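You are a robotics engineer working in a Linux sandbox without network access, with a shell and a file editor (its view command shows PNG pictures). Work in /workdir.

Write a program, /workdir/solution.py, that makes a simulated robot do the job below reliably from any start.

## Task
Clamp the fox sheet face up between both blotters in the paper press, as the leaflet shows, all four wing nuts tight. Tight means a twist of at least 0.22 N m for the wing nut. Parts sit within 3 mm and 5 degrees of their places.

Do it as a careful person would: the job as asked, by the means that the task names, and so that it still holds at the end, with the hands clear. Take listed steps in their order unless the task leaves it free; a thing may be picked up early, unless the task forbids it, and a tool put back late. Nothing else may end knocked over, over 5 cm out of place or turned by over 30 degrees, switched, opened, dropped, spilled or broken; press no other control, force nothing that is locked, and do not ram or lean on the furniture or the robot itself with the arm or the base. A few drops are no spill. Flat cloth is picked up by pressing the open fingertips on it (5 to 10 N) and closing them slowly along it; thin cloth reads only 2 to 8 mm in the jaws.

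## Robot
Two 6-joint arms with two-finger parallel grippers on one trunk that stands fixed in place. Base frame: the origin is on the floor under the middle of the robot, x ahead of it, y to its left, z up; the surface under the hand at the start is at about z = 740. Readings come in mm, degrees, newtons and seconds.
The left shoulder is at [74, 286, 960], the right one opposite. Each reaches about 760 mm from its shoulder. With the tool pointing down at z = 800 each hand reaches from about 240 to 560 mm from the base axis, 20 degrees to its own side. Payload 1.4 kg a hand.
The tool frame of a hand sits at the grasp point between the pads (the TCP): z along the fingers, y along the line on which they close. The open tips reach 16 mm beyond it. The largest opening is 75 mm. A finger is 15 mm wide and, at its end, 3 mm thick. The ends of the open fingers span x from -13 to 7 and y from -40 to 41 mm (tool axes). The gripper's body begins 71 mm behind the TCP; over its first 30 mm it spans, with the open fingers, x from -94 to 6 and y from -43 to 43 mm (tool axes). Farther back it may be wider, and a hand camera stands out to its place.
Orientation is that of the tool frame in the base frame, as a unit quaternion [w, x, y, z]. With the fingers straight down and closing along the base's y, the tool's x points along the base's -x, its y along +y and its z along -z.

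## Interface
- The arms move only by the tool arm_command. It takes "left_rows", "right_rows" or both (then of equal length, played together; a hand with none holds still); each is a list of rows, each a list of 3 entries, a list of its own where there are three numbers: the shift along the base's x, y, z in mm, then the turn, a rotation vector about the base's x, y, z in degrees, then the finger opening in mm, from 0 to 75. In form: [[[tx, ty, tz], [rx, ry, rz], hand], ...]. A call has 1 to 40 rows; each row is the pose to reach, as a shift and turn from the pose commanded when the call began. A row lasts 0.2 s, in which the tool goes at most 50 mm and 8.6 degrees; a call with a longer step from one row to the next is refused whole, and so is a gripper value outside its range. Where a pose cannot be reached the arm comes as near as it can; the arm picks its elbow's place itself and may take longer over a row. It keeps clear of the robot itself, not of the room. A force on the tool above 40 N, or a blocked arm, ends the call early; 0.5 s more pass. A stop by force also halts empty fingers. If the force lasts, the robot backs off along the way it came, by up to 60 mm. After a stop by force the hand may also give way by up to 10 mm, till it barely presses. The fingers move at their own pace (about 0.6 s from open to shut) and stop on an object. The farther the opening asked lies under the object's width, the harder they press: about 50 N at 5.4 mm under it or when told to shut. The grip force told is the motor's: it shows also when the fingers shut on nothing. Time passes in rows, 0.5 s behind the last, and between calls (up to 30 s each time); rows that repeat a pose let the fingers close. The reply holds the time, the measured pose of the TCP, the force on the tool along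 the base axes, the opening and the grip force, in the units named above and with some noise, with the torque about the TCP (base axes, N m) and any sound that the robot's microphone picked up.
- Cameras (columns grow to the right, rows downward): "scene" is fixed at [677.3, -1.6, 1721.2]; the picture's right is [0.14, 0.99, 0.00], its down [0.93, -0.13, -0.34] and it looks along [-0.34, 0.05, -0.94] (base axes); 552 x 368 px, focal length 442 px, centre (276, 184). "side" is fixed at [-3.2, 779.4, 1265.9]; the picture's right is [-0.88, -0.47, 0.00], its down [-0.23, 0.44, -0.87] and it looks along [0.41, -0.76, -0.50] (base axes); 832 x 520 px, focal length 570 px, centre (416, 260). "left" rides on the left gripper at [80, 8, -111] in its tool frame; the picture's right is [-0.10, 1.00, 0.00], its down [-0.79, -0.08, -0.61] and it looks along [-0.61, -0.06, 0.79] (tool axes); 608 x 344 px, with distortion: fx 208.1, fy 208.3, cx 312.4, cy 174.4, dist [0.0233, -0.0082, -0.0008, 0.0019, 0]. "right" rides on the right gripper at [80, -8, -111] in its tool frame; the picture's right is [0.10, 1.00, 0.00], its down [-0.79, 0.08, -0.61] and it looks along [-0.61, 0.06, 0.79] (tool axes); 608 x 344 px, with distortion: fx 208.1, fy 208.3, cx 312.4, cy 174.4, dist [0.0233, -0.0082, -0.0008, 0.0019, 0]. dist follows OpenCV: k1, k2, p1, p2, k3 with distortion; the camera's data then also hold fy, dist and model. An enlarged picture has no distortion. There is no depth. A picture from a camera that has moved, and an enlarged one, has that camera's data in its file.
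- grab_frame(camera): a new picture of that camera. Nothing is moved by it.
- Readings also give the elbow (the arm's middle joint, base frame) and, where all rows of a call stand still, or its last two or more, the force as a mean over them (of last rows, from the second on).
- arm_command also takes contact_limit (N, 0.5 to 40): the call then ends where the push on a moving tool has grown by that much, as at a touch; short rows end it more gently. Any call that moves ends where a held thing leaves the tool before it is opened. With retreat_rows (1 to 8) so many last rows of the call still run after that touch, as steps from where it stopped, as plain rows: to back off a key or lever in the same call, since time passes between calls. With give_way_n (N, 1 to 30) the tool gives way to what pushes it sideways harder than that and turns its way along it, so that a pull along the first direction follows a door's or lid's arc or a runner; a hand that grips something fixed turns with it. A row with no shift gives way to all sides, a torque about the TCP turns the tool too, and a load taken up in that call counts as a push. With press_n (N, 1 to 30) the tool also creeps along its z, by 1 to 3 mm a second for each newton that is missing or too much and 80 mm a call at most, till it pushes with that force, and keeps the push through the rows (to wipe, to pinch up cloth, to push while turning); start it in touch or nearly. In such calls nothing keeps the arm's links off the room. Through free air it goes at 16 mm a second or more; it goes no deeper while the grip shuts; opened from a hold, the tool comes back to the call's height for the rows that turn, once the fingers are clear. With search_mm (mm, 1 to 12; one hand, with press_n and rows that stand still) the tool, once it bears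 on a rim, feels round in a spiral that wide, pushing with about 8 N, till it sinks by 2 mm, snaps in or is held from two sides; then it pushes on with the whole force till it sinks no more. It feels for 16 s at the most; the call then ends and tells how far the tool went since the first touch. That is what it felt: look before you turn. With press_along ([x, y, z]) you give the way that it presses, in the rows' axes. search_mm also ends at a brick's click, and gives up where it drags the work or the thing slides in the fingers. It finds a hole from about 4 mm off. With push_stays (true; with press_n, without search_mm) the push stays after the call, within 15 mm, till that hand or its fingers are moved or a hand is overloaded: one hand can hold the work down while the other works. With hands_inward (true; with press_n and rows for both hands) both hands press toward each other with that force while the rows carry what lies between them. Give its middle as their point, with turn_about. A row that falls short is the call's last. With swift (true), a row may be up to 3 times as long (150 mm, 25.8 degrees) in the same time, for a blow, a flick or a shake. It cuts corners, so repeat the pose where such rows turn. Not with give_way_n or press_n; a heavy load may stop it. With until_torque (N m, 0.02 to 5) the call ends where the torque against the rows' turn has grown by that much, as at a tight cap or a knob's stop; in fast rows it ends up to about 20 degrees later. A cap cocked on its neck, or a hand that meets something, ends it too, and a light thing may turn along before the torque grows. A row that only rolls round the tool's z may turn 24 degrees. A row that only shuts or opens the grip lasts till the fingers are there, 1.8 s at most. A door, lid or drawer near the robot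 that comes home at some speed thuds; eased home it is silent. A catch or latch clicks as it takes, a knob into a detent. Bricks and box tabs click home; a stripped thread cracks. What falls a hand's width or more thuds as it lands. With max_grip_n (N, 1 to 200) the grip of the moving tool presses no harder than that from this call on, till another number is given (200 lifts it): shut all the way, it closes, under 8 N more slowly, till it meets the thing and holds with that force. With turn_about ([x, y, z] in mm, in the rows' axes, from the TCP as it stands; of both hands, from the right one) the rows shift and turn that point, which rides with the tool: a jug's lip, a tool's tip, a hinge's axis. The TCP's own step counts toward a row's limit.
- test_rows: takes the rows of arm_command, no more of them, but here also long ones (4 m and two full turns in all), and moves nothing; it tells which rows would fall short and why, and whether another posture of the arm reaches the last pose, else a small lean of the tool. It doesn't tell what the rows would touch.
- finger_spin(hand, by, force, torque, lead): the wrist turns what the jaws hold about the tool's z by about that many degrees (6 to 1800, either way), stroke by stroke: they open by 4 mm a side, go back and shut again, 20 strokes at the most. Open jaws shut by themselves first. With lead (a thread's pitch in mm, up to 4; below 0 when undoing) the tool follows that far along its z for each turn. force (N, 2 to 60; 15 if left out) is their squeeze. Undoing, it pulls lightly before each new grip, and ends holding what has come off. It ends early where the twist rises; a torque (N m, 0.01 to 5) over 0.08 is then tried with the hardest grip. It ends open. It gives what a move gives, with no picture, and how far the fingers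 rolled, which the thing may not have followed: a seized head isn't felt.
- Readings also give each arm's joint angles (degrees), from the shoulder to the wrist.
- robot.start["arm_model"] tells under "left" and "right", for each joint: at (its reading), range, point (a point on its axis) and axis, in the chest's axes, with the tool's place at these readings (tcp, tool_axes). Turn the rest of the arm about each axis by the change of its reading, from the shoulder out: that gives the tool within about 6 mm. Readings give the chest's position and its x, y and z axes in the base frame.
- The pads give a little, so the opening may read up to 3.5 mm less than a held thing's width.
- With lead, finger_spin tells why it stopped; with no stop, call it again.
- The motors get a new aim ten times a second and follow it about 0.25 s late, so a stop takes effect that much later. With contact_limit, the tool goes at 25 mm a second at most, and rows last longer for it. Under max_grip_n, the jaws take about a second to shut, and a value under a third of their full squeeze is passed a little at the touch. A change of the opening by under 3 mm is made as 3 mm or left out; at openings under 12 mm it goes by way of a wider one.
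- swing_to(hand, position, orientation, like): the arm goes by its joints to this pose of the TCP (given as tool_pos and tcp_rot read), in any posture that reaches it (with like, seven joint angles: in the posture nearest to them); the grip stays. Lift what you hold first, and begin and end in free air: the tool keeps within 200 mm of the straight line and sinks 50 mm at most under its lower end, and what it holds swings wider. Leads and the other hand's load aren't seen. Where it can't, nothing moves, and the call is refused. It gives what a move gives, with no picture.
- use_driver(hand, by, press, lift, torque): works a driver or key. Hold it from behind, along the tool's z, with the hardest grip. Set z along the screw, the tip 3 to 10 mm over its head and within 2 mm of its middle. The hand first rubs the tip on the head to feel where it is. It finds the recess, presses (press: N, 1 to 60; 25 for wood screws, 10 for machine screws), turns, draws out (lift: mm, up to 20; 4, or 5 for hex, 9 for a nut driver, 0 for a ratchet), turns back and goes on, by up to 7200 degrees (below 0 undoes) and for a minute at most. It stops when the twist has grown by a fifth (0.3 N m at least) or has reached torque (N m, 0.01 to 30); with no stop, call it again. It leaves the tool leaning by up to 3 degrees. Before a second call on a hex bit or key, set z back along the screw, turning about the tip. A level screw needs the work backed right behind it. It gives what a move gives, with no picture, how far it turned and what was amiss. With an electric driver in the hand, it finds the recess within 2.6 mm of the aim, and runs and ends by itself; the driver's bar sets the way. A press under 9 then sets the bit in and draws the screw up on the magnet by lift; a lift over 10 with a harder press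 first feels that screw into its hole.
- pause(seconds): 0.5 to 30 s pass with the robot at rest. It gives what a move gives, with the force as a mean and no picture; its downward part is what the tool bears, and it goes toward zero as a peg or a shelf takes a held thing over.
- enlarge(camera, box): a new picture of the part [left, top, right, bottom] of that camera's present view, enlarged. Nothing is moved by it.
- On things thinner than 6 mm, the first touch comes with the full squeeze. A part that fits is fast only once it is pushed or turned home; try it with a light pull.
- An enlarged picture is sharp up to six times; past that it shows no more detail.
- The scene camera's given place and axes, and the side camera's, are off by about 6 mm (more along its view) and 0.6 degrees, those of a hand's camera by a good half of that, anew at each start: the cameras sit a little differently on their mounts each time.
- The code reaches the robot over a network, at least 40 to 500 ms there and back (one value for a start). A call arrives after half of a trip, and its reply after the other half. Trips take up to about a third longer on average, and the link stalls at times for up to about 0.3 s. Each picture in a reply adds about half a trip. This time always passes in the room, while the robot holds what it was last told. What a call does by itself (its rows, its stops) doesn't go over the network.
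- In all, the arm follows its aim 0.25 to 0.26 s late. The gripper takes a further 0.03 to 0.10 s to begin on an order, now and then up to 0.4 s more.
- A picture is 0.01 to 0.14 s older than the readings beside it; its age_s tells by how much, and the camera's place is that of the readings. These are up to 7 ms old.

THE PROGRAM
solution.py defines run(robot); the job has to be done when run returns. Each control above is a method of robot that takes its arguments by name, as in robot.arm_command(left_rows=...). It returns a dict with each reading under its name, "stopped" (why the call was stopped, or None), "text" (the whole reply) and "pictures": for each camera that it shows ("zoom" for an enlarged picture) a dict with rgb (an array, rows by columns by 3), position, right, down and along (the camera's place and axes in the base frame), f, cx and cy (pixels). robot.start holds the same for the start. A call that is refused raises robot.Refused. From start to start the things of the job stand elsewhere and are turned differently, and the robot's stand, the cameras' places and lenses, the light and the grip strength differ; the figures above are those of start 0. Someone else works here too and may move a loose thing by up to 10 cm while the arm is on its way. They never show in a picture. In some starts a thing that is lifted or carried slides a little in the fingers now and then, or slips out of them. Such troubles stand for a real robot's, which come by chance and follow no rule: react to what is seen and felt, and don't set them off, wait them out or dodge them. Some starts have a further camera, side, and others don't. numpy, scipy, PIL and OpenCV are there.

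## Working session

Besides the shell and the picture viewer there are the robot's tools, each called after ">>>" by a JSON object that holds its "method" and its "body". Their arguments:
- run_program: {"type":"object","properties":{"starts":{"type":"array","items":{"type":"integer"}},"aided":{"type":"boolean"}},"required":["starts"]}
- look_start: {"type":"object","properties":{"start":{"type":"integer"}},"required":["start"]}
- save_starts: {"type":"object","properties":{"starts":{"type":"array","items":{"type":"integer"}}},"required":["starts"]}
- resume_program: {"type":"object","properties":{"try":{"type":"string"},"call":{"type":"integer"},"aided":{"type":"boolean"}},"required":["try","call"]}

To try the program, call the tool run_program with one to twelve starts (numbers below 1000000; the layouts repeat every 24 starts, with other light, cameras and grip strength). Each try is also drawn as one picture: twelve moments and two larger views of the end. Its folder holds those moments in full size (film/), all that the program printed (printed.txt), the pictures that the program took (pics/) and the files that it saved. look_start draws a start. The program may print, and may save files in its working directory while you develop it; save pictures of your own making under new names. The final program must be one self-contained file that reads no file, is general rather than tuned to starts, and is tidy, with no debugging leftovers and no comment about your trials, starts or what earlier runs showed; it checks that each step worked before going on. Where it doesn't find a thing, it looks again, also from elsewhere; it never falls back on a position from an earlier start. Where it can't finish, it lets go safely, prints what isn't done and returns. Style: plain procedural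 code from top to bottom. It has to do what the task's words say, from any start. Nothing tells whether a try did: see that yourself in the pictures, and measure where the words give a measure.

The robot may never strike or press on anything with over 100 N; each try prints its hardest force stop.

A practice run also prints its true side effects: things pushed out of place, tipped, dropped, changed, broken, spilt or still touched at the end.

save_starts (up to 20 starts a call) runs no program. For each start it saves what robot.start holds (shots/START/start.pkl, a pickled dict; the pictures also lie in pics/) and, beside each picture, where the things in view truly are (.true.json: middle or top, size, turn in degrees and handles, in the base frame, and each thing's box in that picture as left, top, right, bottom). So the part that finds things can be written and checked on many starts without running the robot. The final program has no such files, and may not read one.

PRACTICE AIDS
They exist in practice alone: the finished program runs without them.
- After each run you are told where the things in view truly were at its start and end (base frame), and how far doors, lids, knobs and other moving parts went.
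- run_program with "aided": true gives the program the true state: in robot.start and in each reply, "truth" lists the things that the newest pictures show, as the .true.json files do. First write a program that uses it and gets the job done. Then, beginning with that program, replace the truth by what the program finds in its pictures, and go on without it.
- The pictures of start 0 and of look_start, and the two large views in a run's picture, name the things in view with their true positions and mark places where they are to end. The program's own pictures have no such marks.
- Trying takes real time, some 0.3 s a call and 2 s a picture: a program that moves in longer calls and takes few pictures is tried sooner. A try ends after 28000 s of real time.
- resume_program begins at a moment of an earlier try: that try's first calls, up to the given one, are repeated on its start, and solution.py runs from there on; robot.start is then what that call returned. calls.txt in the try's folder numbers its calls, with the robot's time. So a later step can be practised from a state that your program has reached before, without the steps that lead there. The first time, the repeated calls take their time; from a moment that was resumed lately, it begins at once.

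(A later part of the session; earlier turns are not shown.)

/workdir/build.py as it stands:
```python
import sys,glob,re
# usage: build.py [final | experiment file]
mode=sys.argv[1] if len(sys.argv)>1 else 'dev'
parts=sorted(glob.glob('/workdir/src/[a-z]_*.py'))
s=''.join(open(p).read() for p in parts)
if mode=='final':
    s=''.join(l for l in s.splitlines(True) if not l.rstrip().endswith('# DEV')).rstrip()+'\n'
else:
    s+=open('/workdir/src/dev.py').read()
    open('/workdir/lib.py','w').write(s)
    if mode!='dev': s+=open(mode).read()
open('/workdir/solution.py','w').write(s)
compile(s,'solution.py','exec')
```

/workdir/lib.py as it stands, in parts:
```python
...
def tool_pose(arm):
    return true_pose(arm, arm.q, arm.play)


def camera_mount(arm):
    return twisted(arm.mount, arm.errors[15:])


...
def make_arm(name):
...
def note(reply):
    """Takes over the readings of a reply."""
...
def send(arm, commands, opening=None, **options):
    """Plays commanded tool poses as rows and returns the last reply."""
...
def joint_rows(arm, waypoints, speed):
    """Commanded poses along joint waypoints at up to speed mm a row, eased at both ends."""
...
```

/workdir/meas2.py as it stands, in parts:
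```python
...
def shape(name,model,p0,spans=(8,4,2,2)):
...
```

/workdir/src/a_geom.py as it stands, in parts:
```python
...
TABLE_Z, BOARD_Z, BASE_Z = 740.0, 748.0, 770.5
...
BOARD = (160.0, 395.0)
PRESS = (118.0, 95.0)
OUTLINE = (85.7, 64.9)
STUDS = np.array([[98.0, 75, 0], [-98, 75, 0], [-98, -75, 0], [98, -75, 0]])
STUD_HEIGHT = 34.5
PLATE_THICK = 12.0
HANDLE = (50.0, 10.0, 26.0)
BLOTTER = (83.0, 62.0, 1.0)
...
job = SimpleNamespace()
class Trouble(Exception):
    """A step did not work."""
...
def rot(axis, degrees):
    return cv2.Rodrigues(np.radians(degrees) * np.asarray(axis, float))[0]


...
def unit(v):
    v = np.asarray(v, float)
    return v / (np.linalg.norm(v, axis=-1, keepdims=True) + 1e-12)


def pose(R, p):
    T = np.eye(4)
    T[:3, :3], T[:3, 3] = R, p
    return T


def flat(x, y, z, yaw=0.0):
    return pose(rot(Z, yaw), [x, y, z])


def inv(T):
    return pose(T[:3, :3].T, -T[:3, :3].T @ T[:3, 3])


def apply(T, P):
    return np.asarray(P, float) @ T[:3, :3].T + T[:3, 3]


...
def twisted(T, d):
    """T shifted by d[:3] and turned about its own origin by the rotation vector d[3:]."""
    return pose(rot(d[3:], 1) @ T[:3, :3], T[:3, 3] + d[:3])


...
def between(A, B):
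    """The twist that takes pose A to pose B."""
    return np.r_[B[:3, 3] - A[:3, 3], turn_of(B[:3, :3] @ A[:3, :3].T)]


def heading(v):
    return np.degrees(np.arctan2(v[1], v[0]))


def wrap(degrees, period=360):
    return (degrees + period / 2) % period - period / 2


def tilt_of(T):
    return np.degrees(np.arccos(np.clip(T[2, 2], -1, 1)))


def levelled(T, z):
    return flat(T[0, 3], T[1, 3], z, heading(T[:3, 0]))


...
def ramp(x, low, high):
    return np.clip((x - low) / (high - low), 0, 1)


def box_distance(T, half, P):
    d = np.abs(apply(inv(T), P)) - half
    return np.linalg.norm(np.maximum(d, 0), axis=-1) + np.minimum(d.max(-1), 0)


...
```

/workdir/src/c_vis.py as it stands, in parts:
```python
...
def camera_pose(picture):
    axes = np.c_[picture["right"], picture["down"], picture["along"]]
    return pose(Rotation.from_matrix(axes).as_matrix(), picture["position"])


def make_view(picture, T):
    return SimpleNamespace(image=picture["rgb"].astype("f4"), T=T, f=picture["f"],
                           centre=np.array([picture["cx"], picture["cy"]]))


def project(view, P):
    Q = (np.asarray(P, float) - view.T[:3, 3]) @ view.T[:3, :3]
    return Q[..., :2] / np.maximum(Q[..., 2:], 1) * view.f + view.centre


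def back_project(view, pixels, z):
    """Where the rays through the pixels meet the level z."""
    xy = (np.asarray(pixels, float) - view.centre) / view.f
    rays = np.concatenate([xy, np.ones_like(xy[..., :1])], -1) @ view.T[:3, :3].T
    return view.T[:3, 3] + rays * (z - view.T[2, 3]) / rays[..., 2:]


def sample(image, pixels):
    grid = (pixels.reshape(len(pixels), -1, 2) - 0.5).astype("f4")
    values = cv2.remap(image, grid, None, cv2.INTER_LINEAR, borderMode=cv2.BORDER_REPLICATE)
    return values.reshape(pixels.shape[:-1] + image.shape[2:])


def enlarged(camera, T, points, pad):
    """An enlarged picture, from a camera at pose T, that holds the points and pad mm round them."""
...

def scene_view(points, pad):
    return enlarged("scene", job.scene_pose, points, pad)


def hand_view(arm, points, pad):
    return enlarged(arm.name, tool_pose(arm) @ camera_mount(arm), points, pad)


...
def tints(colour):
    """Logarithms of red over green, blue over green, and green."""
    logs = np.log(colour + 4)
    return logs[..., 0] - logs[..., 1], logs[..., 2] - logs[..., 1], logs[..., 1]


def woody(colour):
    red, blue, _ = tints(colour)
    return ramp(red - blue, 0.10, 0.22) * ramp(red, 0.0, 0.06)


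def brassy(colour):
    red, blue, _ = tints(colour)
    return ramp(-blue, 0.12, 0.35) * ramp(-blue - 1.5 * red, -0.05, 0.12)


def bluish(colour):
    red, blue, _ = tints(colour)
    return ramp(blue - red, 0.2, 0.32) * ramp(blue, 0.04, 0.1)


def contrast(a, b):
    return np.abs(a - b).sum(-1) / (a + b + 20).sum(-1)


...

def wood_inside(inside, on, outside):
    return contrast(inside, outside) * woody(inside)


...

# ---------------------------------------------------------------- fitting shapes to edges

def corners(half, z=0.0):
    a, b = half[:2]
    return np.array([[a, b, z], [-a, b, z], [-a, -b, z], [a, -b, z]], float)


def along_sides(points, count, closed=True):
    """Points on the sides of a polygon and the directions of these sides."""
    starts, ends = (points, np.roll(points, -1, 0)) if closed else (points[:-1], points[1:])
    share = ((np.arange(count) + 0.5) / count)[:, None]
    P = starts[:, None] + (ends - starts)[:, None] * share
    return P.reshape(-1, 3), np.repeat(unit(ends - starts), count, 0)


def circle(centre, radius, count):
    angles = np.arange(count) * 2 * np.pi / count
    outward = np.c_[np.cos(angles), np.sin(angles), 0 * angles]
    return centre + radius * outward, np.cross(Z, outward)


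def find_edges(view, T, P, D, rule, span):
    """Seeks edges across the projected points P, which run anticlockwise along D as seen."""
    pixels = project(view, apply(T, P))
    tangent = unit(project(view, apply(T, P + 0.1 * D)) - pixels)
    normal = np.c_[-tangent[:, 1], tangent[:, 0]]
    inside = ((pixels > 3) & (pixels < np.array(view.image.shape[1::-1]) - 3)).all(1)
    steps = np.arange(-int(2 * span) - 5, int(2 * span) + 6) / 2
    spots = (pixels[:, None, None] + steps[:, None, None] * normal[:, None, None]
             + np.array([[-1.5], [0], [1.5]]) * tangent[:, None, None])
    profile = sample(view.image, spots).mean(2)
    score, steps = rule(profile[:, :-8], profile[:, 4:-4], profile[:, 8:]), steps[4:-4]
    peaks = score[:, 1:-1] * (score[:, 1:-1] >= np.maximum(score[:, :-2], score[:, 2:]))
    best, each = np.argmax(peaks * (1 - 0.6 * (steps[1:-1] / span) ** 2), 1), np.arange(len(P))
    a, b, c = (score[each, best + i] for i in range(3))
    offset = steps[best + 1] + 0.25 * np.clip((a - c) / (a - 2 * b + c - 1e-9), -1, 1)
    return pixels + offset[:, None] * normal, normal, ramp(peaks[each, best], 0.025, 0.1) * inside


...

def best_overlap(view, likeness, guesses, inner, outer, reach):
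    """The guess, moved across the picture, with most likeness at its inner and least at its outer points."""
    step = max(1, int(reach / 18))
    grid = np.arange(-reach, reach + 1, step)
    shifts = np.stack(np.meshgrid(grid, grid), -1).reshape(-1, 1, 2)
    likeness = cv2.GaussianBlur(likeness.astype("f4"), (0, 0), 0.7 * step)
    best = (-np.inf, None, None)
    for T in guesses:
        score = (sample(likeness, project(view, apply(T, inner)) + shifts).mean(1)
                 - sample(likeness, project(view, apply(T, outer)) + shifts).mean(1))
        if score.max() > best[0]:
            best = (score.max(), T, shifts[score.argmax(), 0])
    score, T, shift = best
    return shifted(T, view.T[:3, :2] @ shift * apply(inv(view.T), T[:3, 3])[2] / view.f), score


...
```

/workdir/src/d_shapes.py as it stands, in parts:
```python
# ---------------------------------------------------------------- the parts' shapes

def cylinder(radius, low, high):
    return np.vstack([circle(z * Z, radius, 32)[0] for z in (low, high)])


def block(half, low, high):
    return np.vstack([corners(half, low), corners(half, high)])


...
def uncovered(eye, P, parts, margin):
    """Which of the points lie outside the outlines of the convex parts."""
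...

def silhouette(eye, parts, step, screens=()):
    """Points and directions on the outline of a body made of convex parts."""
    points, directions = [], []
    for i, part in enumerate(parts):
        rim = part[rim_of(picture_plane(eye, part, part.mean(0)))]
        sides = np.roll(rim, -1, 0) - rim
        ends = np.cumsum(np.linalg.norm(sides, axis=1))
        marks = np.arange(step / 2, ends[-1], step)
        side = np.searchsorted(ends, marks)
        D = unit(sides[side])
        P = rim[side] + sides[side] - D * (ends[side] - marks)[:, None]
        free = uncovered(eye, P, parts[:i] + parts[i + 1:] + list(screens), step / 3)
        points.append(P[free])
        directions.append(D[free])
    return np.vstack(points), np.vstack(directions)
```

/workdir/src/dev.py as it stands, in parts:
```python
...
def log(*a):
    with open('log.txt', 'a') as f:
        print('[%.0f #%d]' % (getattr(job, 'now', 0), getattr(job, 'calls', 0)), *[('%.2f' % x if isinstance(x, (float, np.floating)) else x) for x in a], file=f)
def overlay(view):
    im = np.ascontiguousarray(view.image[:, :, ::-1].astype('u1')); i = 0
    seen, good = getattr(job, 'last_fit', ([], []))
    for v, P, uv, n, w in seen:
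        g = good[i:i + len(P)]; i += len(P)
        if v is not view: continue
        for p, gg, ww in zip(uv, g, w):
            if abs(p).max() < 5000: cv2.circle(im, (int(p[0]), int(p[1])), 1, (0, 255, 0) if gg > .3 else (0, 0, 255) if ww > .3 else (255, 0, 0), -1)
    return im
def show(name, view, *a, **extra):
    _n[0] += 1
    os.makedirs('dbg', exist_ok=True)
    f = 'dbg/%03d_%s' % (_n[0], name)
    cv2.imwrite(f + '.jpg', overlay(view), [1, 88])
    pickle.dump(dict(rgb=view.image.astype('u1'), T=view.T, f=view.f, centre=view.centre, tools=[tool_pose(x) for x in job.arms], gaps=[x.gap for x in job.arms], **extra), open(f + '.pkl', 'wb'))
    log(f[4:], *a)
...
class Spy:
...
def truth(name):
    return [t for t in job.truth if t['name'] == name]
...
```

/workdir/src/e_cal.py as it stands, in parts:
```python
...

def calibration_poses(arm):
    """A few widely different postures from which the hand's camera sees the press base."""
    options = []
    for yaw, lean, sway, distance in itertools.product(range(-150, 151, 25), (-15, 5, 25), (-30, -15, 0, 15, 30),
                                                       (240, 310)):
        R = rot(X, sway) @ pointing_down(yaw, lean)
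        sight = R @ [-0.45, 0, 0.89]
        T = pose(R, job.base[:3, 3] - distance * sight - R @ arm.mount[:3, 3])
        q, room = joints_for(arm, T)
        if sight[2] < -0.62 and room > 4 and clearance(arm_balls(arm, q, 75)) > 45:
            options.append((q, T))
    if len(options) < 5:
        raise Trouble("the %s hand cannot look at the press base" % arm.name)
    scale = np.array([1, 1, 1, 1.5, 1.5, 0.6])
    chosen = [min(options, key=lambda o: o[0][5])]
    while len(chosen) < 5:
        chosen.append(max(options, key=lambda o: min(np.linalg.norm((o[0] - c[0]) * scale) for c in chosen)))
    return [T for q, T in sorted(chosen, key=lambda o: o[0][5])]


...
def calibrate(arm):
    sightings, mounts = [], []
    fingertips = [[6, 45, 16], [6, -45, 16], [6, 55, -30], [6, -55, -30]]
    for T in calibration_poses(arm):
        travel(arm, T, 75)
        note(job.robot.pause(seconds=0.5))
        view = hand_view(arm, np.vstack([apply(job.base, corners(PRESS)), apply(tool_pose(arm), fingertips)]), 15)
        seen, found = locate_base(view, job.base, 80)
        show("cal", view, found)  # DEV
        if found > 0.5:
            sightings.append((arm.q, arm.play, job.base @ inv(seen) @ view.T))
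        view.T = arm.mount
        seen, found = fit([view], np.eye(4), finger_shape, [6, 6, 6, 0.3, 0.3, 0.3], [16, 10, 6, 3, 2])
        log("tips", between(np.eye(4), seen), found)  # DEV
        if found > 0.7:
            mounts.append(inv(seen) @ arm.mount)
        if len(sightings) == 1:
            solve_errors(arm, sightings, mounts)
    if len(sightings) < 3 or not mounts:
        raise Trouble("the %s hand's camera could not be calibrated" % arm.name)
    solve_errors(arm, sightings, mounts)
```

View /workdir/pics/m.png

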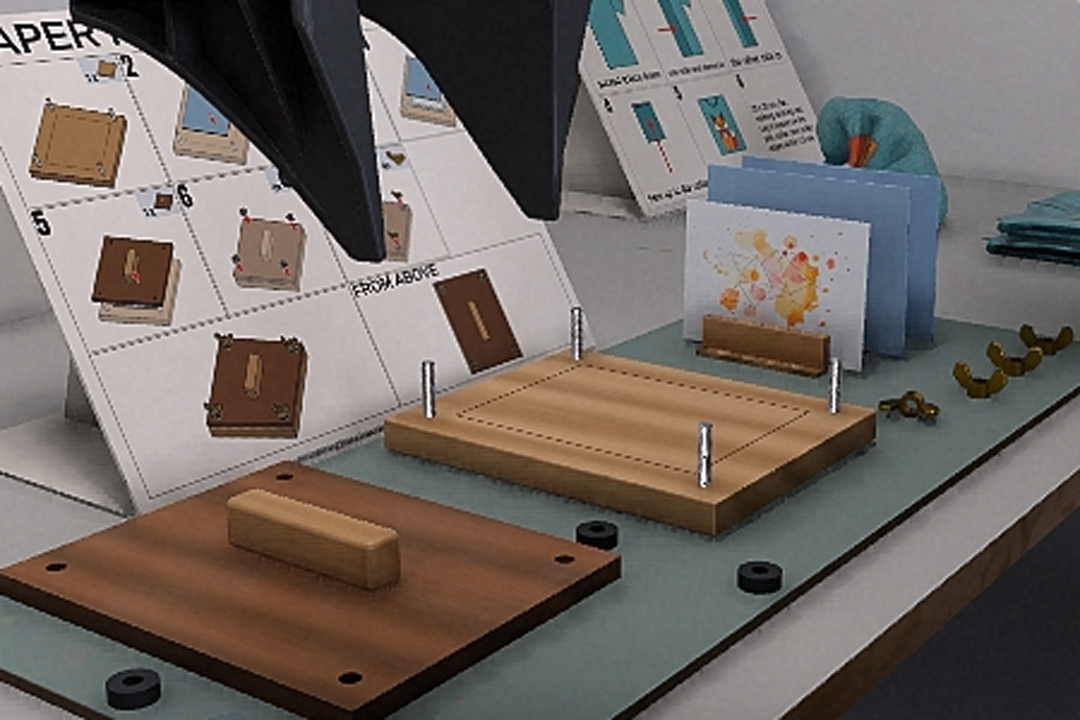

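```bash
cd /workdir && python3 - <<'EOF'
s=open('src/c_vis.py').read()
a=s.index('def best_overlap');s=s[:a]
s=s.replace('''    return SimpleNamespace(image=picture["rgb"].astype("f4"), T=T, f=picture["f"],
                           centre=np.array([picture["cx"], picture["cy"]]))''','''    return SimpleNamespace(image=picture["rgb"].astype("f4"), T=T, f=picture["f"],
                           centre=np.array([picture["cx"], picture["cy"]]), screens=[])''')
s=s.replace('''def scene_view(points, pad):
    return enlarged("scene", job.scene_pose, points, pad)


def hand_view(arm, points, pad):
    return enlarged(arm.name, tool_pose(arm) @ camera_mount(arm), points, pad)
''','''def finger_bodies(arm):
    rim = np.array([[7, 0, 17], [-6, 0, 17], [7, 4, 17], [-6, 4, 17], [7, 17, -30], [7, 0, -30],
                    [-48, 0, -30], [-48, 8, -30]]) + arm.gap / 2 * Y
    return [apply(tool_pose(arm), rim * [1, side, 1]) for side in (1, -1)]


def scene_view(points, pad):
    view = enlarged("scene", job.scene_pose, points, pad)
    for arm in job.arms:
        T = tool_pose(arm)
        view.screens += finger_bodies(arm) + [apply(T, block((52, 45), -200, -30) - 45 * X),
                                              apply(T, block((55, 20), -142, -100) + 55 * X)]
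    return view


def hand_view(arm, points, pad):
    view = enlarged(arm.name, tool_pose(arm) @ camera_mount(arm), points, pad)
    view.screens = finger_bodies(arm)
    return view


def in_sight(view, P, border=3):
    pixels = project(view, P)
    return ((pixels > border) & (pixels < np.array(view.image.shape[1::-1]) - border)).all(-1)
''')
s=s.replace('''def contrast(a, b):''','''def greenish(colour):
    red, blue, _ = tints(colour)
    return ramp(-red - blue / 2, -0.12, 0.25)


def darkness(colour):
    return (5.5 - tints(colour)[2]) * (1 - woody(colour) / 4)


def contrast(a, b):''')
s=s.replace('''def wood_inside(inside''','''def blue_inside(inside, on, outside):
    return contrast(inside, outside) * bluish(inside)


def wood_inside(inside''')
a=s.index('# ---------------------------------------------------------------- fitting')
fitpart=s[a:];s=s[:a]
b=fitpart.index('def find_edges')
shapes=open('src/d_shapes.py').read()
shapes=shapes.replace("# ---------------------------------------------------------------- the parts' shapes\n\n",
 "# ---------------------------------------------------------------- shapes\n\n"+fitpart[fitpart.index('def corners'):b])
shapes=shapes.replace('def silhouette(eye, parts, step, screens=()):','def silhouette(eye, parts, step):').replace(' + list(screens), step / 3)',', step / 3)')
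shapes+='''
def make_kind(body, likeness, rule, step, marks=()):
    """A kind of part: convex pieces, the look of its outline, and edges marked on its top."""
    points = np.vstack(body)
    return SimpleNamespace(body=body, likeness=likeness, rule=rule, step=step, marks=marks,
                           middle=(points.max(0) + points.min(0)) / 2, half=np.ptp(points, axis=0) / 2)


WING = np.array([[x, y, z] for y in (-1.9, 1.9) for x, z in
                 ((5.9, 2.3), (13.2, 4.4), (20, 12.6), (17.9, 20.6), (11.6, 20.4), (6.1, 10.1))])
NUT = make_kind([cylinder(8, 0, 10.4), WING, WING * [-1, 1, 1]], brassy, brass_inside, 1.2,
                [circle(10.4 * Z, 4.4, 20) + (dark_inside,)])
WASHER = make_kind([cylinder(11, -4, 4)], darkness, dark_inside, 1.5, [circle(4 * Z, 4.4, 20) + (any_edge,)])
PLATE = make_kind([block(PRESS, 0, PLATE_THICK), block(HANDLE, PLATE_THICK, HANDLE_TOP)], woody, any_edge, 8,
                  [circle(stud + PLATE_THICK * Z, 5, 12) + (dark_inside,) for stud in STUDS])
BASE = make_kind([block(PRESS, -17, 0)], woody, None, 8, [along_sides(corners(OUTLINE), 30) + (dark_line,)])
BLOTTER = make_kind([block((83, 62), -1, 1)], bluish, blue_inside, 5)
FOX = make_kind([block((74, 52.5), -0.3, 0.3)], None, any_edge, 5)


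def edges_of(kind, eye):
    """The edges (points, directions, rule) that a part shows to an eye given in its own axes."""
    edges = [silhouette(eye, kind.body, kind.step) + (kind.rule,)] if kind.rule else []
    for P, D, rule in kind.marks:
        if unit(eye - P[0])[2] > 0.3:
            free = uncovered(eye, P, kind.body[1:], kind.step / 3)
            edges.append((P[free], D[free], rule))
    return edges


# ---------------------------------------------------------------- fitting shapes to pictures

def outward(view, T, P, D):
    """The pixels of the points P, which run anticlockwise along D as seen, and their outward normals."""
    pixels = project(view, apply(T, P))
    tangent = unit(project(view, apply(T, P + 0.1 * D)) - pixels)
    return pixels, np.c_[-tangent[:, 1], tangent[:, 0]]


def find_edges(view, T, P, D, rule, span):
    """Seeks edges up to span pixels across the projected points: their places, normals and strengths."""
    pixels, normal = outward(view, T, P, D)
    steps = np.arange(-int(2 * span) - 5, int(2 * span) + 6) / 2
    spots = (pixels[:, None, None] + steps[:, None, None] * normal[:, None, None]
             + np.array([[-1.5], [0], [1.5]]) * (normal[:, ::-1] * [1, -1])[:, None, None])
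    profile = sample(view.image, spots).mean(2)
    score, steps = rule(profile[:, :-8], profile[:, 4:-4], profile[:, 8:]), steps[4:-4]
    peaks = score[:, 1:-1] * (score[:, 1:-1] >= np.maximum(score[:, :-2], score[:, 2:]))
    best, each = np.argmax(peaks * (1 - 0.6 * (steps[1:-1] / span) ** 2), 1), np.arange(len(P))
    a, b, c = (score[each, best + i] for i in range(3))
    offset = steps[best + 1] + 0.25 * np.clip((a - c) / (a - 2 * b + c - 1e-9), -1, 1)
    return pixels + offset[:, None] * normal, normal, ramp(peaks[each, best], 0.025, 0.1)


def fit(view, T, shape, spread, spans, prior=None):
    """Moves the pose T until the shape's edges lie on those in the view.

    The shape is a kind of part or a list of edges; spread tells how far the pose may leave
    the prior. Returns the pose and the share of the visible edge points that were found.
    """
    prior, stiffness = T if prior is None else prior, 1 / np.square(spread)
    for span in spans:
        seen, total = [], 0
        for P, D, rule in shape if isinstance(shape, list) else edges_of(shape, apply(inv(T), view.T[:3, 3])):
            total += len(P)
            if len(P):
                shown = in_sight(view, apply(T, P)) & uncovered(view.T[:3, 3], apply(T, P), view.screens, 0.5)
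                if shown.any():
                    seen.append((P[shown],) + find_edges(view, T, P[shown], D[shown], rule, span))
        if not seen:
            return T, 0.0
        P, spots, normal, strength = (np.concatenate(column) for column in zip(*seen))

        def misses(U):
            return ((project(view, apply(U, P)) - spots) * normal).sum(1)

        for step in range(6):
            miss = misses(T)
            J = np.array([misses(twisted(T, 0.01 * e)) - miss for e in np.eye(6)]).T / 0.01
            scale = max(0.8, 0.7 * span * 0.6 ** step)
            weight = strength / (1 + (miss / scale) ** 2) ** 2 / max(1, scale) ** 2
            T = twisted(T, -np.linalg.solve(J.T @ (J * weight[:, None]) + np.diag(stiffness),
                                            J.T @ (weight * miss) + between(prior, T) * stiffness))
    slack = max(1.5, 0.25 * pixels_per_mm(view, T))
    job.last_fit = view, spots, strength, strength * (np.abs(misses(T)) < slack)  # DEV
    return T, float(np.sum(strength * (np.abs(misses(T)) < slack)) / max(len(P), 0.4 * total))


def pixels_per_mm(view, T):
    return view.f / max(50, apply(inv(view.T), T[:3, 3])[2])


def best_overlaps(view, kind, guesses, reach):
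    """The guesses, each moved level by up to reach mm to where it covers the most likeness; best first."""
    scale = pixels_per_mm(view, guesses[0])
    step = max(1.0, reach * scale / 15)
    shifts = np.stack(np.meshgrid(*[np.arange(-15, 16) * step] * 2), -1).reshape(-1, 1, 2)
    likeness = cv2.GaussianBlur(kind.likeness(view.image).astype("f4"), (0, 0), 0.6 * step)
    depth, rated = max(1.3 * step, kind.step * scale * 0.7), []
    for T in guesses:
        pixels, normal = outward(view, T, *silhouette(apply(inv(T), view.T[:3, 3]), kind.body, 2 * kind.step))
        inner, outer = (sample(likeness, pixels + side * depth * normal + shifts) for side in (-1, 1))
        score = np.clip(inner - outer, -0.4, 0.4).mean(1)
        spot = project(view, T[:3, 3]) + shifts[score.argmax(), 0]
        rated.append((score.max(), pose(T[:3, :3], back_project(view, spot, T[2, 3]))))
    return [T for score, T in sorted(rated, key=lambda r: -r[0])]


def locate(view, kind, guesses, reach, spread, tries=3):
    """The pose of a part that lies within reach mm of one of the guesses, and how well it fits."""
    first = max(4, min(22, (1 + reach / 6) * pixels_per_mm(view, guesses[0])))
    spans = [first, 0.6 * first + 1, 0.3 * first + 1.5, 3, 2]
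    best = (guesses[0], -1.0)
    for T in best_overlaps(view, kind, guesses, reach)[:tries]:
        best = max(best, fit(view, T, kind, spread, spans), key=lambda result: result[1])
        if best[1] > 0.85:
            break
    fit(view, best[0], kind, spread, [2])  # DEV
    return best


def swivelled(T, angles):
    return [pose(rot(Z, a) @ T[:3, :3], T[:3, 3]) for a in angles]


'''
open('src/d_shapes.py','w').write(shapes)
open('src/c_vis.py','w').write(s)

s=open('src/a_geom.py').read()
a=s.index('HANDLE = ');b=s.index('job = ')
s=s[:a]+'HANDLE, HANDLE_TOP = (50.0, 10.0), 38.0\n\n'+s[b:]
open('src/a_geom.py','w').write(s)

s=open('src/e_cal.py').read()
s=s.replace('''def calibration_poses''','''def finger_edges():
    """The outlines of the fully open fingers as the hand's camera sees them."""
    rim = np.array([[5, 17.8, -35], [5.5, 7.45, -11.4], [5.5, 2.55, 15.5], [5.5, 0, 15.5],
                    [-5.8, -0.2, 16], [-30, 0.5, -11]]) + 37.5 * Y
    P, D = along_sides(rim, 7, closed=False)
    return [(P, D, dark_inside), (P * [1, -1, 1], D * [-1, 1, -1], dark_inside)]


def calibration_poses''')
s=s.replace('''        seen, found = locate_base(view, job.base, 80)''','''        seen, found = locate_base(view, job.base, 55)''')
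s=s.replace('''        view.T = arm.mount
        seen, found = fit([view], np.eye(4), finger_shape,''','''        view.T, view.screens = arm.mount, []
        seen, found = fit(view, np.eye(4), finger_edges(),''')
open('src/f_cal.py','w').write(s)
import os;os.remove('src/e_cal.py')

s=open('src/dev.py').read()
a=s.index('def overlay');b=s.index('def show')
s=s[:a]+'''def overlay(view):
    im = np.ascontiguousarray(view.image[:, :, ::-1].astype('u1'))
    v, uv, w, g = getattr(job, 'last_fit', (None,) * 4)
    if v is view:
        for p, gg, ww in zip(uv, g, w):
            if abs(p).max() < 5000: cv2.circle(im, (int(p[0]), int(p[1])), 1, (0, 255, 0) if gg > .3 else (0, 0, 255) if ww > .3 else (255, 0, 0), -1)
    return im
'''+s[b:]
s=s.replace("centre=view.centre, tools","centre=view.centre, screens=view.screens, tools")
open('src/dev.py','w').write(s)
EOF
cat > src/e_survey.py <<'EOF'
# ---------------------------------------------------------------- finding the things

MAP = np.stack(np.meshgrid(np.arange(180, 820, 2.0), np.arange(-600, 820, 2.0), indexing="ij"), -1)
# Where the sheets stand in their rack, in the order in which they are laid.
SLOTS = [(BLOTTER, 2, 67), (FOX, 49, 57.5), (BLOTTER, -48, 67)]


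def new_part(kind, T, state="loose"):
    return SimpleNamespace(kind=kind, T=T, state=state)


def box_of(part):
    return part.T @ flat(*part.kind.middle), part.kind.half


def stud_foot(i):
    return apply(job.base, STUDS[i])


def obstacles():
    """Boxes (pose, half sizes) round everything that the arms must keep clear of."""
    boxes = {"table": (job.board @ flat(200, 0, -58), (410, 1200, 50)),
             "board": (job.board @ flat(0, 0, -20), (*BOARD, 20)),
             "leaflet": (job.board @ pose(rot(Y, 31), [255, 60, 120]), (6, 270, 165)),
             "shirts": (job.board @ flat(100, -850, 40), (250, 380, 60)),
             "base": (job.base @ flat(0, 0, -11), (*PRESS, 11)),
             "rack": (job.rack @ flat(0, 0, 14), (50, 70, 14))}
    for i, stud in enumerate(STUDS):
        boxes["stud%d" % i] = (job.base @ flat(*stud + STUD_HEIGHT / 2 * Z), (4, 4, STUD_HEIGHT / 2))
    if job.plate.state != "held":
        boxes["plate"] = (job.plate.T @ flat(0, 0, PLATE_THICK / 2), (*PRESS, PLATE_THICK / 2))
        boxes["handle"] = (job.plate.T @ flat(0, 0, HANDLE_TOP / 2), (*HANDLE, HANDLE_TOP / 2))
    for part in job.sheets + job.washers + job.nuts:
        if part.state != "held":
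            boxes[name_of(part)] = box_of(part)
    return boxes


def name_of(part):
    return "handle" if part is job.plate else "part%d" % id(part)


def map_points(z):
    return np.dstack([MAP, np.full(MAP.shape[:2], z)])


def top_down(view, z):
    """The view drawn as a map of the level z, and which of the map's cells it shows."""
    return sample(view.image, project(view, map_points(z))), in_sight(view, map_points(z))


def masked_mean(values, mask, kernel):
    total, weight = (cv2.filter2D(a.astype("f4"), -1, kernel.astype("f4"), borderType=cv2.BORDER_CONSTANT)
                     for a in (values * mask, mask))
    return total / np.maximum(weight, 0.5 * kernel.sum())


def peaks(score, apart, count):
    """Map cells of the highest scores, at least so many mm apart."""
    score, cells = score.copy(), []
    for _ in range(count):
        cell = np.unravel_index(score.argmax(), score.shape)
        if score[cell] > 0:
            cells.append(cell)
        score[np.linalg.norm(MAP - MAP[cell], axis=2) < apart] = 0
    return cells


def rectangles(view, likeness, half, z, yaws, allowed, count):
    """Poses of the rectangles on the level z that stand out most by their likeness."""
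    image, shown = top_down(view, z)
    values, reach = likeness(image), 2 * int(np.hypot(*half) / 2) + 20
    offsets = np.stack(np.meshgrid(*[np.arange(-reach, reach + 1, 2.0)] * 2, indexing="ij"), -1)
    scores = []
    for yaw in yaws:
        beyond = (np.abs(offsets @ rot(Z, yaw)[:2, :2]) - half).max(-1)
        scores.append(masked_mean(values, shown, (beyond < 0) & (beyond > -14))
                      - masked_mean(values, shown, (beyond > 0) & (beyond < 14)))
    scores = np.array(scores)
    return [flat(*MAP[cell], z, yaws[scores[:, cell[0], cell[1]].argmax()])
            for cell in peaks(scores.max(0) * allowed, 120, count)]


def over_board(points, margin):
    return (np.abs(apply(inv(job.board), points)[..., :2]) < np.add(BOARD, margin)).all(-1)


def find_board(view):
    near = (np.abs(MAP - [490, 100]) < [200, 350]).all(-1)
    boards = rectangles(view, greenish, BOARD, BOARD_Z, np.arange(-8, 8.1, 1), near, 1)
    if not boards:
        raise Trouble("the drawing board was not found")
    job.board = boards[0]


def whole_board(margin):
    return apply(job.board, corners(np.add(BOARD, margin)))


def locate_base(view, guess, reach):
    return locate(view, BASE, swivelled(guess, (0, -4, 4)), reach, [30, 30, 30, 5, 5, 5])


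def locate_plate(view, guess, reach):
    return locate(view, PLATE, swivelled(guess, (0, -4, 4)), reach, [30, 30, 4, 3, 3, 5])


def find_boards(view, look):
    """Tells the press base from the plate among the wooden rectangles; returns their poses or None."""
    base, plate = None, None
    for T in rectangles(view, woody, PRESS, 762, np.arange(0, 180, 5), over_board(map_points(762), 50), 3):
        close = look(apply(T, corners(PRESS)), 25)
        as_base, base_fit = locate_base(close, levelled(T, BASE_Z), 20)
        as_plate, plate_fit = locate_plate(close, levelled(T, BOARD_Z), 20) if base_fit < 0.6 else (None, 0)
        show("board", close, T[:3, 3], base_fit, plate_fit)  # DEV
        if base_fit >= 0.6 and base is None:
            base = as_base
        if plate_fit > 0.55 and plate is None:
            plate = as_plate
        if base is not None and plate is not None:
            break
    return base, plate


def slot_pose(rack, index):
    _, y, z = SLOTS[index]
    return rack @ pose(rot(X, 2) @ np.c_[-X, Z, Y], [0, y, z])


def find_rack(view, look):
    """Finds the rack by the blotters that stand in it; returns its pose or None."""
    standing = [i for i in (0, 2) if job.sheets[i].state == "racked"]
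    blotters = make_kind([apply(slot_pose(np.eye(4), i), BLOTTER.body[0]) for i in standing], bluish, blue_inside, 5)
    image, shown = top_down(view, 830)
    allowed = shown & over_board(map_points(830), 30) & (box_distance(job.base, (*PRESS, 99), map_points(830)) > 30)
    for cell in peaks(cv2.GaussianBlur((bluish(image) * allowed).astype("f4"), (0, 0), 20), 100, 2):
        guesses = [flat(*MAP[cell], BOARD_Z, yaw) @ flat(*-blotters.middle * [1, 1, 0]) for yaw in range(-24, 25, 4)]
        close = look(apply(guesses[6], np.vstack(blotters.body)), 45)
        rack, found = locate(close, blotters, guesses, 45, [30, 30, 2, 1, 1, 5])
        show("rack", close, rack[:3, 3], heading(rack[:3, 0]), found)  # DEV
        if found > 0.35:
            return levelled(rack, BOARD_Z)
    return None


def hidden_by_things(view, z):
    """Which cells of the map of the level z are covered by the large things or hidden behind them."""
    bodies = [apply(job.base, BASE.body[0]), apply(job.plate.T, PLATE.body[0]), apply(job.rack, block((50, 70), 0, 28))]
    bodies += [apply(sheet.T, sheet.kind.body[0]) for sheet in job.sheets if sheet.state == "racked"]
    mask = np.zeros(view.image.shape[:2], "u1")
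    for body in bodies + view.screens:
        if apply(inv(view.T), body)[:, 2].min() > 20:
            cv2.fillConvexPoly(mask, cv2.convexHull(project(view, body).astype("i4")), 1)
    return sample(mask.astype("f4"), project(view, map_points(z))) > 0.1


def resting_poses(kind, x, y):
    """The ways in which a nut or a washer can lie at this place, and how far a fit may leave them."""
    level = BOARD_Z if over_board([x, y, BOARD_Z], 0) else TABLE_Z
    if kind is NUT:
        upright = [flat(x, y, level, yaw) for yaw in range(0, 180, 15)]
        lying = [flat(x, y, level + 8, yaw) @ pose(rot(X, -90), -10 * Y) for yaw in range(0, 360, 15)]
        return upright + lying, [20, 20, 1.5, 4, 4, 15]
    beyond = np.abs(apply(inv(job.board), [x, y, BOARD_Z])[:2]) - BOARD
    if abs(beyond.max()) > 14:
        return [flat(x, y, level + 4)], [20, 20, 1.5, 2, 2, 1]
    poses = [flat(x, y, BOARD_Z + 4), flat(x, y, TABLE_Z + 4)]
    for axis in np.flatnonzero(beyond > -14):
        downhill = job.board[:3, axis] * np.sign(([x, y, BOARD_Z] - job.board[:3, 3]) @ job.board[:3, axis])
        poses += [pose(rot(np.cross(Z, downhill), tilt), [x, y, BOARD_Z + 1.5]) for tilt in (22, 40)]
    return poses, [20, 20, 1.5, 10, 10, 10]


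def find_small(view, look, kind, wanted):
    """The loose nuts or washers that the view shows, each confirmed by a closer look."""
    image, shown = top_down(view, 754)
    shown &= ~hidden_by_things(view, 754)
    radius = np.hypot(*np.mgrid[-30:31:2, -30:31:2])
    inner = 10 if kind is WASHER else 14
    values = kind.likeness(image)
    score = (masked_mean(values, shown, radius < inner)
             - masked_mean(values, shown, (radius > inner + 4) & (radius < inner + 12)))
    if kind is WASHER:
        score *= 1 - ramp(cv2.blur(brassy(image).astype("f4"), (9, 9)), 0.05, 0.2)
    local = apply(inv(job.board), map_points(754))
    allowed = shown & over_board(map_points(754), 100) & (np.abs(local[..., 0]) < BOARD[0] + 22)
    parts = []
    for cell in peaks((score - 0.08) * allowed, 20, wanted + 4):
        guesses, spread = resting_poses(kind, *MAP[cell])
        close = look([*MAP[cell], 754], 35)
        T, found = locate(close, kind, guesses, 14, spread, 4)
        show("small", close, MAP[cell], score[cell], T[:3, 3], tilt_of(T), found)  # DEV
        if found > 0.55 and all(np.linalg.norm(T[:3, 3] - part.T[:3, 3]) > 12 for part in parts):
            parts.append(new_part(kind, T))
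        if len(parts) == wanted:
            break
    return parts


def survey():
    """The first look round: sets the world's level by the press base and finds all the things."""
    find_board(scene_view(map_points(BOARD_Z)[::30, ::30], 0))
    base, _ = find_boards(scene_view(whole_board(60), 0), scene_view)
    if base is None:
        raise Trouble("the press base was not found")
    job.base = levelled(base, BASE_Z)
    job.base[:3, 3] = back_project(SimpleNamespace(T=job.scene_pose, f=1, centre=0), 
                                   (lambda p: p[:2] / p[2])(apply(inv(job.scene_pose), base[:3, 3])), BASE_Z)
    job.scene_pose = job.base @ inv(base) @ job.scene_pose
    view = scene_view(whole_board(100), 0)
    find_board(view)
    job.plate = new_part(PLATE, find_boards(view, scene_view)[1])
    job.sheets = [new_part(kind, None, "racked") for kind, _, _ in SLOTS]
    job.rack = find_rack(view, scene_view)
    for i, sheet in enumerate(job.sheets):
        sheet.T = slot_pose(job.rack, i)
    job.washers = find_small(view, scene_view, WASHER, 4)
    job.nuts = find_small(view, scene_view, NUT, 4)


EOF
cat > exp3.py <<'EOF'
def compare():
    b=truth('press base')[0];B=flat(*b['centre'][:2],BASE_Z,b['yaw']+90)
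    if abs(wrap(heading(B[:3,0])-heading(job.base[:3,0])))>90: B=B@flat(0,0,0,180)
    W=B@inv(job.base)
    log('world off',between(job.base,B))
    for name,ps in (('press drawing board',[job.board]),('sheet holder',[job.rack]),('press plate',[box_of(job.plate)[0]]),('spacer washer',[p.T for p in job.washers]),('wing nut',[box_of(p)[0] for p in job.nuts])):
        for t in truth(name):
            if not ps: log('CMP',name,'MISSING');continue
            T=min([W@p for p in ps],key=lambda T:np.linalg.norm(T[:3,3]-t['centre']))
            log('CMP',name,T[:3,3]-t['centre'],'tilt',tilt_of(T),t['tilt'],'yaw',wrap(heading(T[:3,0])-t['yaw'],90))
def run(robot):
    job.robot=Spy(robot)
    job.arms=[make_arm('left'),make_arm('right')];note(robot.start)
    job.scene_pose=camera_pose(robot.start['pictures']['scene'])
    for a in job.arms:
        goal=np.array([85*a.side,-5,5,-20,0,0.0]);send(a,joint_rows(a,[goal],46))
    survey()
    r=job.robot.grab_frame(camera='scene')
    compare()
EOF
python3 build.py exp3.py
```

```text
(no output)
```

>>> {"method": "run_program", "body": {"starts": [1,3,10,11], "aided": true}}

```text
start 1: the program crashed; ended at 15 s after 12 calls; force stops 0; side effects: none; picture: runs/010_start1/film.png
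truly, at the start (base frame, mm): press base middle [508.0, 200.0, 776.0], turned -90.0 degrees; blotter middle [533.0, -58.0, 815.0], turned 90.0 degrees; fox sheet middle [533.0, -11.0, 805.0], turned -90.0 degrees; blotter middle [533.0, -108.0, 815.0], turned 90.0 degrees; press plate middle [523.0, 455.0, 767.0], turned -90.0 degrees; spacer washer middle [474.0, 327.0, 752.0], turned 33.0 degrees; spacer washer middle [334.0, 592.0, 752.0], turned -153.0 degrees; spacer washer middle [394.0, 600.0, 749.0], turned 162.0 degrees; spacer washer middle [375.0, 382.0, 752.0], turned -24.0 degrees; wing nut middle [376.0, 40.0, 758.0], turned 160.0 degrees; wing nut middle [370.0, 0.0, 756.0], turned 20.0 degrees; wing nut middle [376.0, -84.0, 758.0], turned -170.0 degrees; wing nut middle [387.0, -160.0, 756.0], turned 90.0 degrees; folded shirt middle [453.0, -545.0, 771.0], turned -89.0 degrees; folded shirt middle [463.0, -540.0, 750.0], turned -91.0 degrees
truly, at the end (base frame, mm): press base middle [508.0, 200.0, 776.0], turned -90.0 degrees; blotter middle [533.0, -58.0, 815.0], turned 90.0 degrees; fox sheet middle [533.0, -11.0, 805.0], turned -90.0 degrees; blotter middle [533.0, -108.0, 815.0], turned 90.0 degrees; press plate middle [523.0, 455.0, 767.0], turned -90.0 degrees; spacer washer middle [474.0, 327.0, 752.0], turned 33.0 degrees; spacer washer middle [334.0, 592.0, 752.0], turned -153.0 degrees; spacer washer middle [394.0, 600.0, 749.0], turned 162.0 degrees; spacer washer middle [375.0, 382.0, 752.0], turned -24.0 degrees; wing nut middle [376.0, 40.0, 758.0], turned 160.0 degrees; wing nut middle [370.0, 0.0, 756.0], turned 20.0 degrees; wing nut middle [376.0, -84.0, 758.0], turned -170.0 degrees; wing nut middle [387.0, -160.0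, 756.0], turned 90.0 degrees
Traceback (most recent call last):
  File "solution.py", line 1120, in run
    survey()
    ~~~~~~^^
  File "solution.py", line 977, in survey
    job.washers = find_small(view, scene_view, WASHER, 4)
                  ~~~~~~~~~~^^^^^^^^^^^^^^^^^^^^^^^^^^^^^
  File "solution.py", line 937, in find_small
    shown &= ~hidden_by_things(view, 754)
              ~~~~~~~~~~~~~~~~^^^^^^^^^^^
  File "solution.py", line 908, in hidden_by_things
    bodies = [apply(job.base, BASE.body[0]), apply(job.plate.T, PLATE.body[0]), apply(job.rack, block((50, 70), 0, 28))]
                                             ~~~~~^^^^^^^^^^^^^^^^^^^^^^^^^^^^
  File "solution.py", line 67, in apply
    return np.asarray(P, float) @ T[:3, :3].T + T[:3, 3]
                                  ~^^^^^^^^
TypeError: 'NoneType' object is not subscriptable

start 3: the program ran to its end; ended at 25 s after 23 calls; force stops 0; side effects: none; picture: runs/010_start3/film.png
truly, at the start (base frame, mm): press base middle [558.0, 150.0, 776.0], turned -90.0 degrees; blotter middle [583.0, -108.0, 815.0], turned 90.0 degrees; fox sheet middle [583.0, -61.0, 805.0], turned -90.0 degrees; blotter middle [583.0, -158.0, 815.0], turned 90.0 degrees; press plate middle [597.0, 409.0, 767.0], turned -86.0 degrees; spacer washer middle [384.0, 523.0, 752.0], turned -89.0 degrees; spacer washer middle [381.0, 188.0, 752.0], turned 137.0 degrees; spacer washer middle [374.0, 273.0, 750.0], turned 17.0 degrees; spacer washer middle [536.0, 539.0, 752.0], turned 101.0 degrees; wing nut middle [426.0, -10.0, 758.0], turned 160.0 degrees; wing nut middle [438.0, -86.0, 756.0], turned 70.0 degrees; wing nut middle [441.0, -143.0, 756.0], turned -55.0 degrees; wing nut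 middle [426.0, -196.0, 758.0], turned -155.0 degrees; folded shirt middle [503.0, -595.0, 771.0], turned -89.0 degrees; folded shirt middle [513.0, -591.0, 750.0], turned -91.0 degrees
truly, at the end (base frame, mm): press base middle [558.0, 150.0, 776.0], turned -90.0 degrees; blotter middle [583.0, -108.0, 815.0], turned 90.0 degrees; fox sheet middle [583.0, -61.0, 805.0], turned -90.0 degrees; blotter middle [583.0, -158.0, 815.0], turned 90.0 degrees; press plate middle [597.0, 409.0, 767.0], turned -86.0 degrees; spacer washer middle [384.0, 523.0, 752.0], turned -89.0 degrees; spacer washer middle [381.0, 188.0, 752.0], turned 137.0 degrees; spacer washer middle [374.0, 273.0, 750.0], turned 17.0 degrees; spacer washer middle [536.0, 539.0, 752.0], turned 101.0 degrees; wing nut middle [426.0, -10.0, 758.0], turned 160.0 degrees; wing nut middle [438.0, -86.0, 756.0], turned 70.0 degrees; wing nut middle [441.0, -143.0, 756.0], turned -55.0 degrees; wing nut middle [426.0, -196.0, 758.0], turned -155.0 degrees

start 10: the program crashed; ended at 0 s after 1 calls; force stops 0; side effects: none; picture: runs/010_start10/film.png
truly, at the start (base frame, mm): press base middle [558.0, 200.0, 776.0], turned -90.0 degrees; blotter middle [583.0, -58.0, 815.0], turned 90.0 degrees; fox sheet middle [583.0, -11.0, 805.0], turned -90.0 degrees; blotter middle [583.0, -108.0, 815.0], turned 90.0 degrees; press plate middle [507.0, 597.0, 767.0], turned -2.0 degrees; spacer washer middle [435.0, 426.0, 752.0], turned 26.0 degrees; spacer washer middle [407.0, 242.0, 752.0], turned 39.0 degrees; spacer washer middle [372.0, 381.0, 749.0], turned -172.0 degrees; spacer washer middle [372.0, 491.0, 749.0], turned 144.0 degrees; wing nut middle [425.0,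 49.0, 756.0], turned -112.0 degrees; wing nut middle [426.0, -22.0, 758.0], turned 175.0 degrees; wing nut middle [426.0, -84.0, 758.0], turned -170.0 degrees; wing nut middle [426.0, -146.0, 758.0], turned -155.0 degrees; press drawing board middle [538.0, 200.0, 744.0], turned -90.0 degrees; sheet holder middle [583.0, -60.0, 762.0], turned -90.0 degrees
truly, at the end (base frame, mm): press base middle [558.0, 200.0, 776.0], turned -90.0 degrees; blotter middle [583.0, -58.0, 815.0], turned 90.0 degrees; fox sheet middle [583.0, -11.0, 805.0], turned -90.0 degrees; blotter middle [583.0, -108.0, 815.0], turned 90.0 degrees; press plate middle [507.0, 597.0, 767.0], turned -2.0 degrees; spacer washer middle [435.0, 426.0, 752.0], turned 26.0 degrees; spacer washer middle [407.0, 242.0, 752.0], turned 39.0 degrees; spacer washer middle [372.0, 381.0, 749.0], turned -172.0 degrees; spacer washer middle [372.0, 491.0, 749.0], turned 144.0 degrees; wing nut middle [425.0, 49.0, 756.0], turned -112.0 degrees; wing nut middle [426.0, -22.0, 758.0], turned 175.0 degrees; wing nut middle [426.0, -84.0, 758.0], turned -170.0 degrees; wing nut middle [426.0, -146.0, 758.0], turned -155.0 degrees; press drawing board middle [538.0, 200.0, 744.0], turned -90.0 degrees; sheet holder middle [583.0, -60.0, 762.0], turned -90.0 degrees
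Traceback (most recent call last):
  File "solution.py", line 1119, in run
    goal=np.array([85*a.side,-5,5,-20,0,0.0]);send(a,joint_rows(a,[goal],46))
                                              ~~~~^^^^^^^^^^^^^^^^^^^^^^^^^^^
  File "solution.py", line 332, in send
    reply = note(job.robot.arm_command(**{arm.name + "_rows": rows}, **options))
                 ~~~~~~~~~~~~~~~~~~~~~^^^^^^^^^^^^^^^^^^^^^^^^^^^^^^^^^^^^^^^^^
  File "solution.py", line 1081, in call
    r = getattr(s.r, k)(**kw)
Refused: 75.1 is not a number from 0 to 75

start 11: the program ran to its end; ended at 23 s after 20 calls; force stops 0; side effects: none; picture: runs/010_start11/film.png
truly, at the start (base frame, mm): press base middle [458.0, 0.0, 776.0], turned -90.0 degrees; blotter middle [483.0, -258.0, 815.0], turned 90.0 degrees; fox sheet middle [483.0, -211.0, 805.0], turned -90.0 degrees; blotter middle [483.0, -308.0, 815.0], turned 90.0 degrees; press plate middle [470.0, 355.0, 767.0], turned 163.0 degrees; spacer washer middle [340.0, 150.0, 752.0], turned 110.0 degrees; spacer washer middle [274.0, 48.0, 750.0], turned -38.0 degrees; spacer washer middle [497.0, 171.0, 752.0], turned 154.0 degrees; spacer washer middle [273.0, 106.0, 750.0], turned 154.0 degrees; wing nut middle [326.0, -160.0, 758.0], turned 160.0 degrees; wing nut middle [326.0, -222.0, 758.0], turned 175.0 degrees; wing nut middle [320.0, -295.0, 756.0], turned -64.0 degrees; wing nut middle [326.0, -346.0, 758.0], turned -155.0 degrees; sheet holder middle [483.0, -260.0, 762.0], turned -90.0 degrees; press drawing board middle [438.0, 0.0, 744.0], turned -90.0 degrees
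truly, at the end (base frame, mm): press base middle [458.0, 0.0, 776.0], turned -90.0 degrees; blotter middle [483.0, -258.0, 815.0], turned 90.0 degrees; fox sheet middle [483.0, -211.0, 805.0], turned -90.0 degrees; blotter middle [483.0, -308.0, 815.0], turned 90.0 degrees; press plate middle [470.0, 355.0, 767.0], turned 163.0 degrees; spacer washer middle [340.0, 150.0, 752.0], turned 110.0 degrees; spacer washer middle [274.0, 48.0, 750.0], turned -38.0 degrees; spacer washer middle [497.0, 171.0, 752.0], turned 154.0 degrees; spacer washer middle [273.0, 106.0, 750.0], turned 154.0 degrees; wing nut middle [326.0, -160.0, 758.0], turned 160.0 degrees; wing nut middle [326.0, -222.0, 758.0], turned 175.0 degrees; wing nut middle [320.0, -295.0, 756.0], turned -64.0 degrees; wing nut middle [326.0, -346.0, 758.0], turned -155.0 degrees
```

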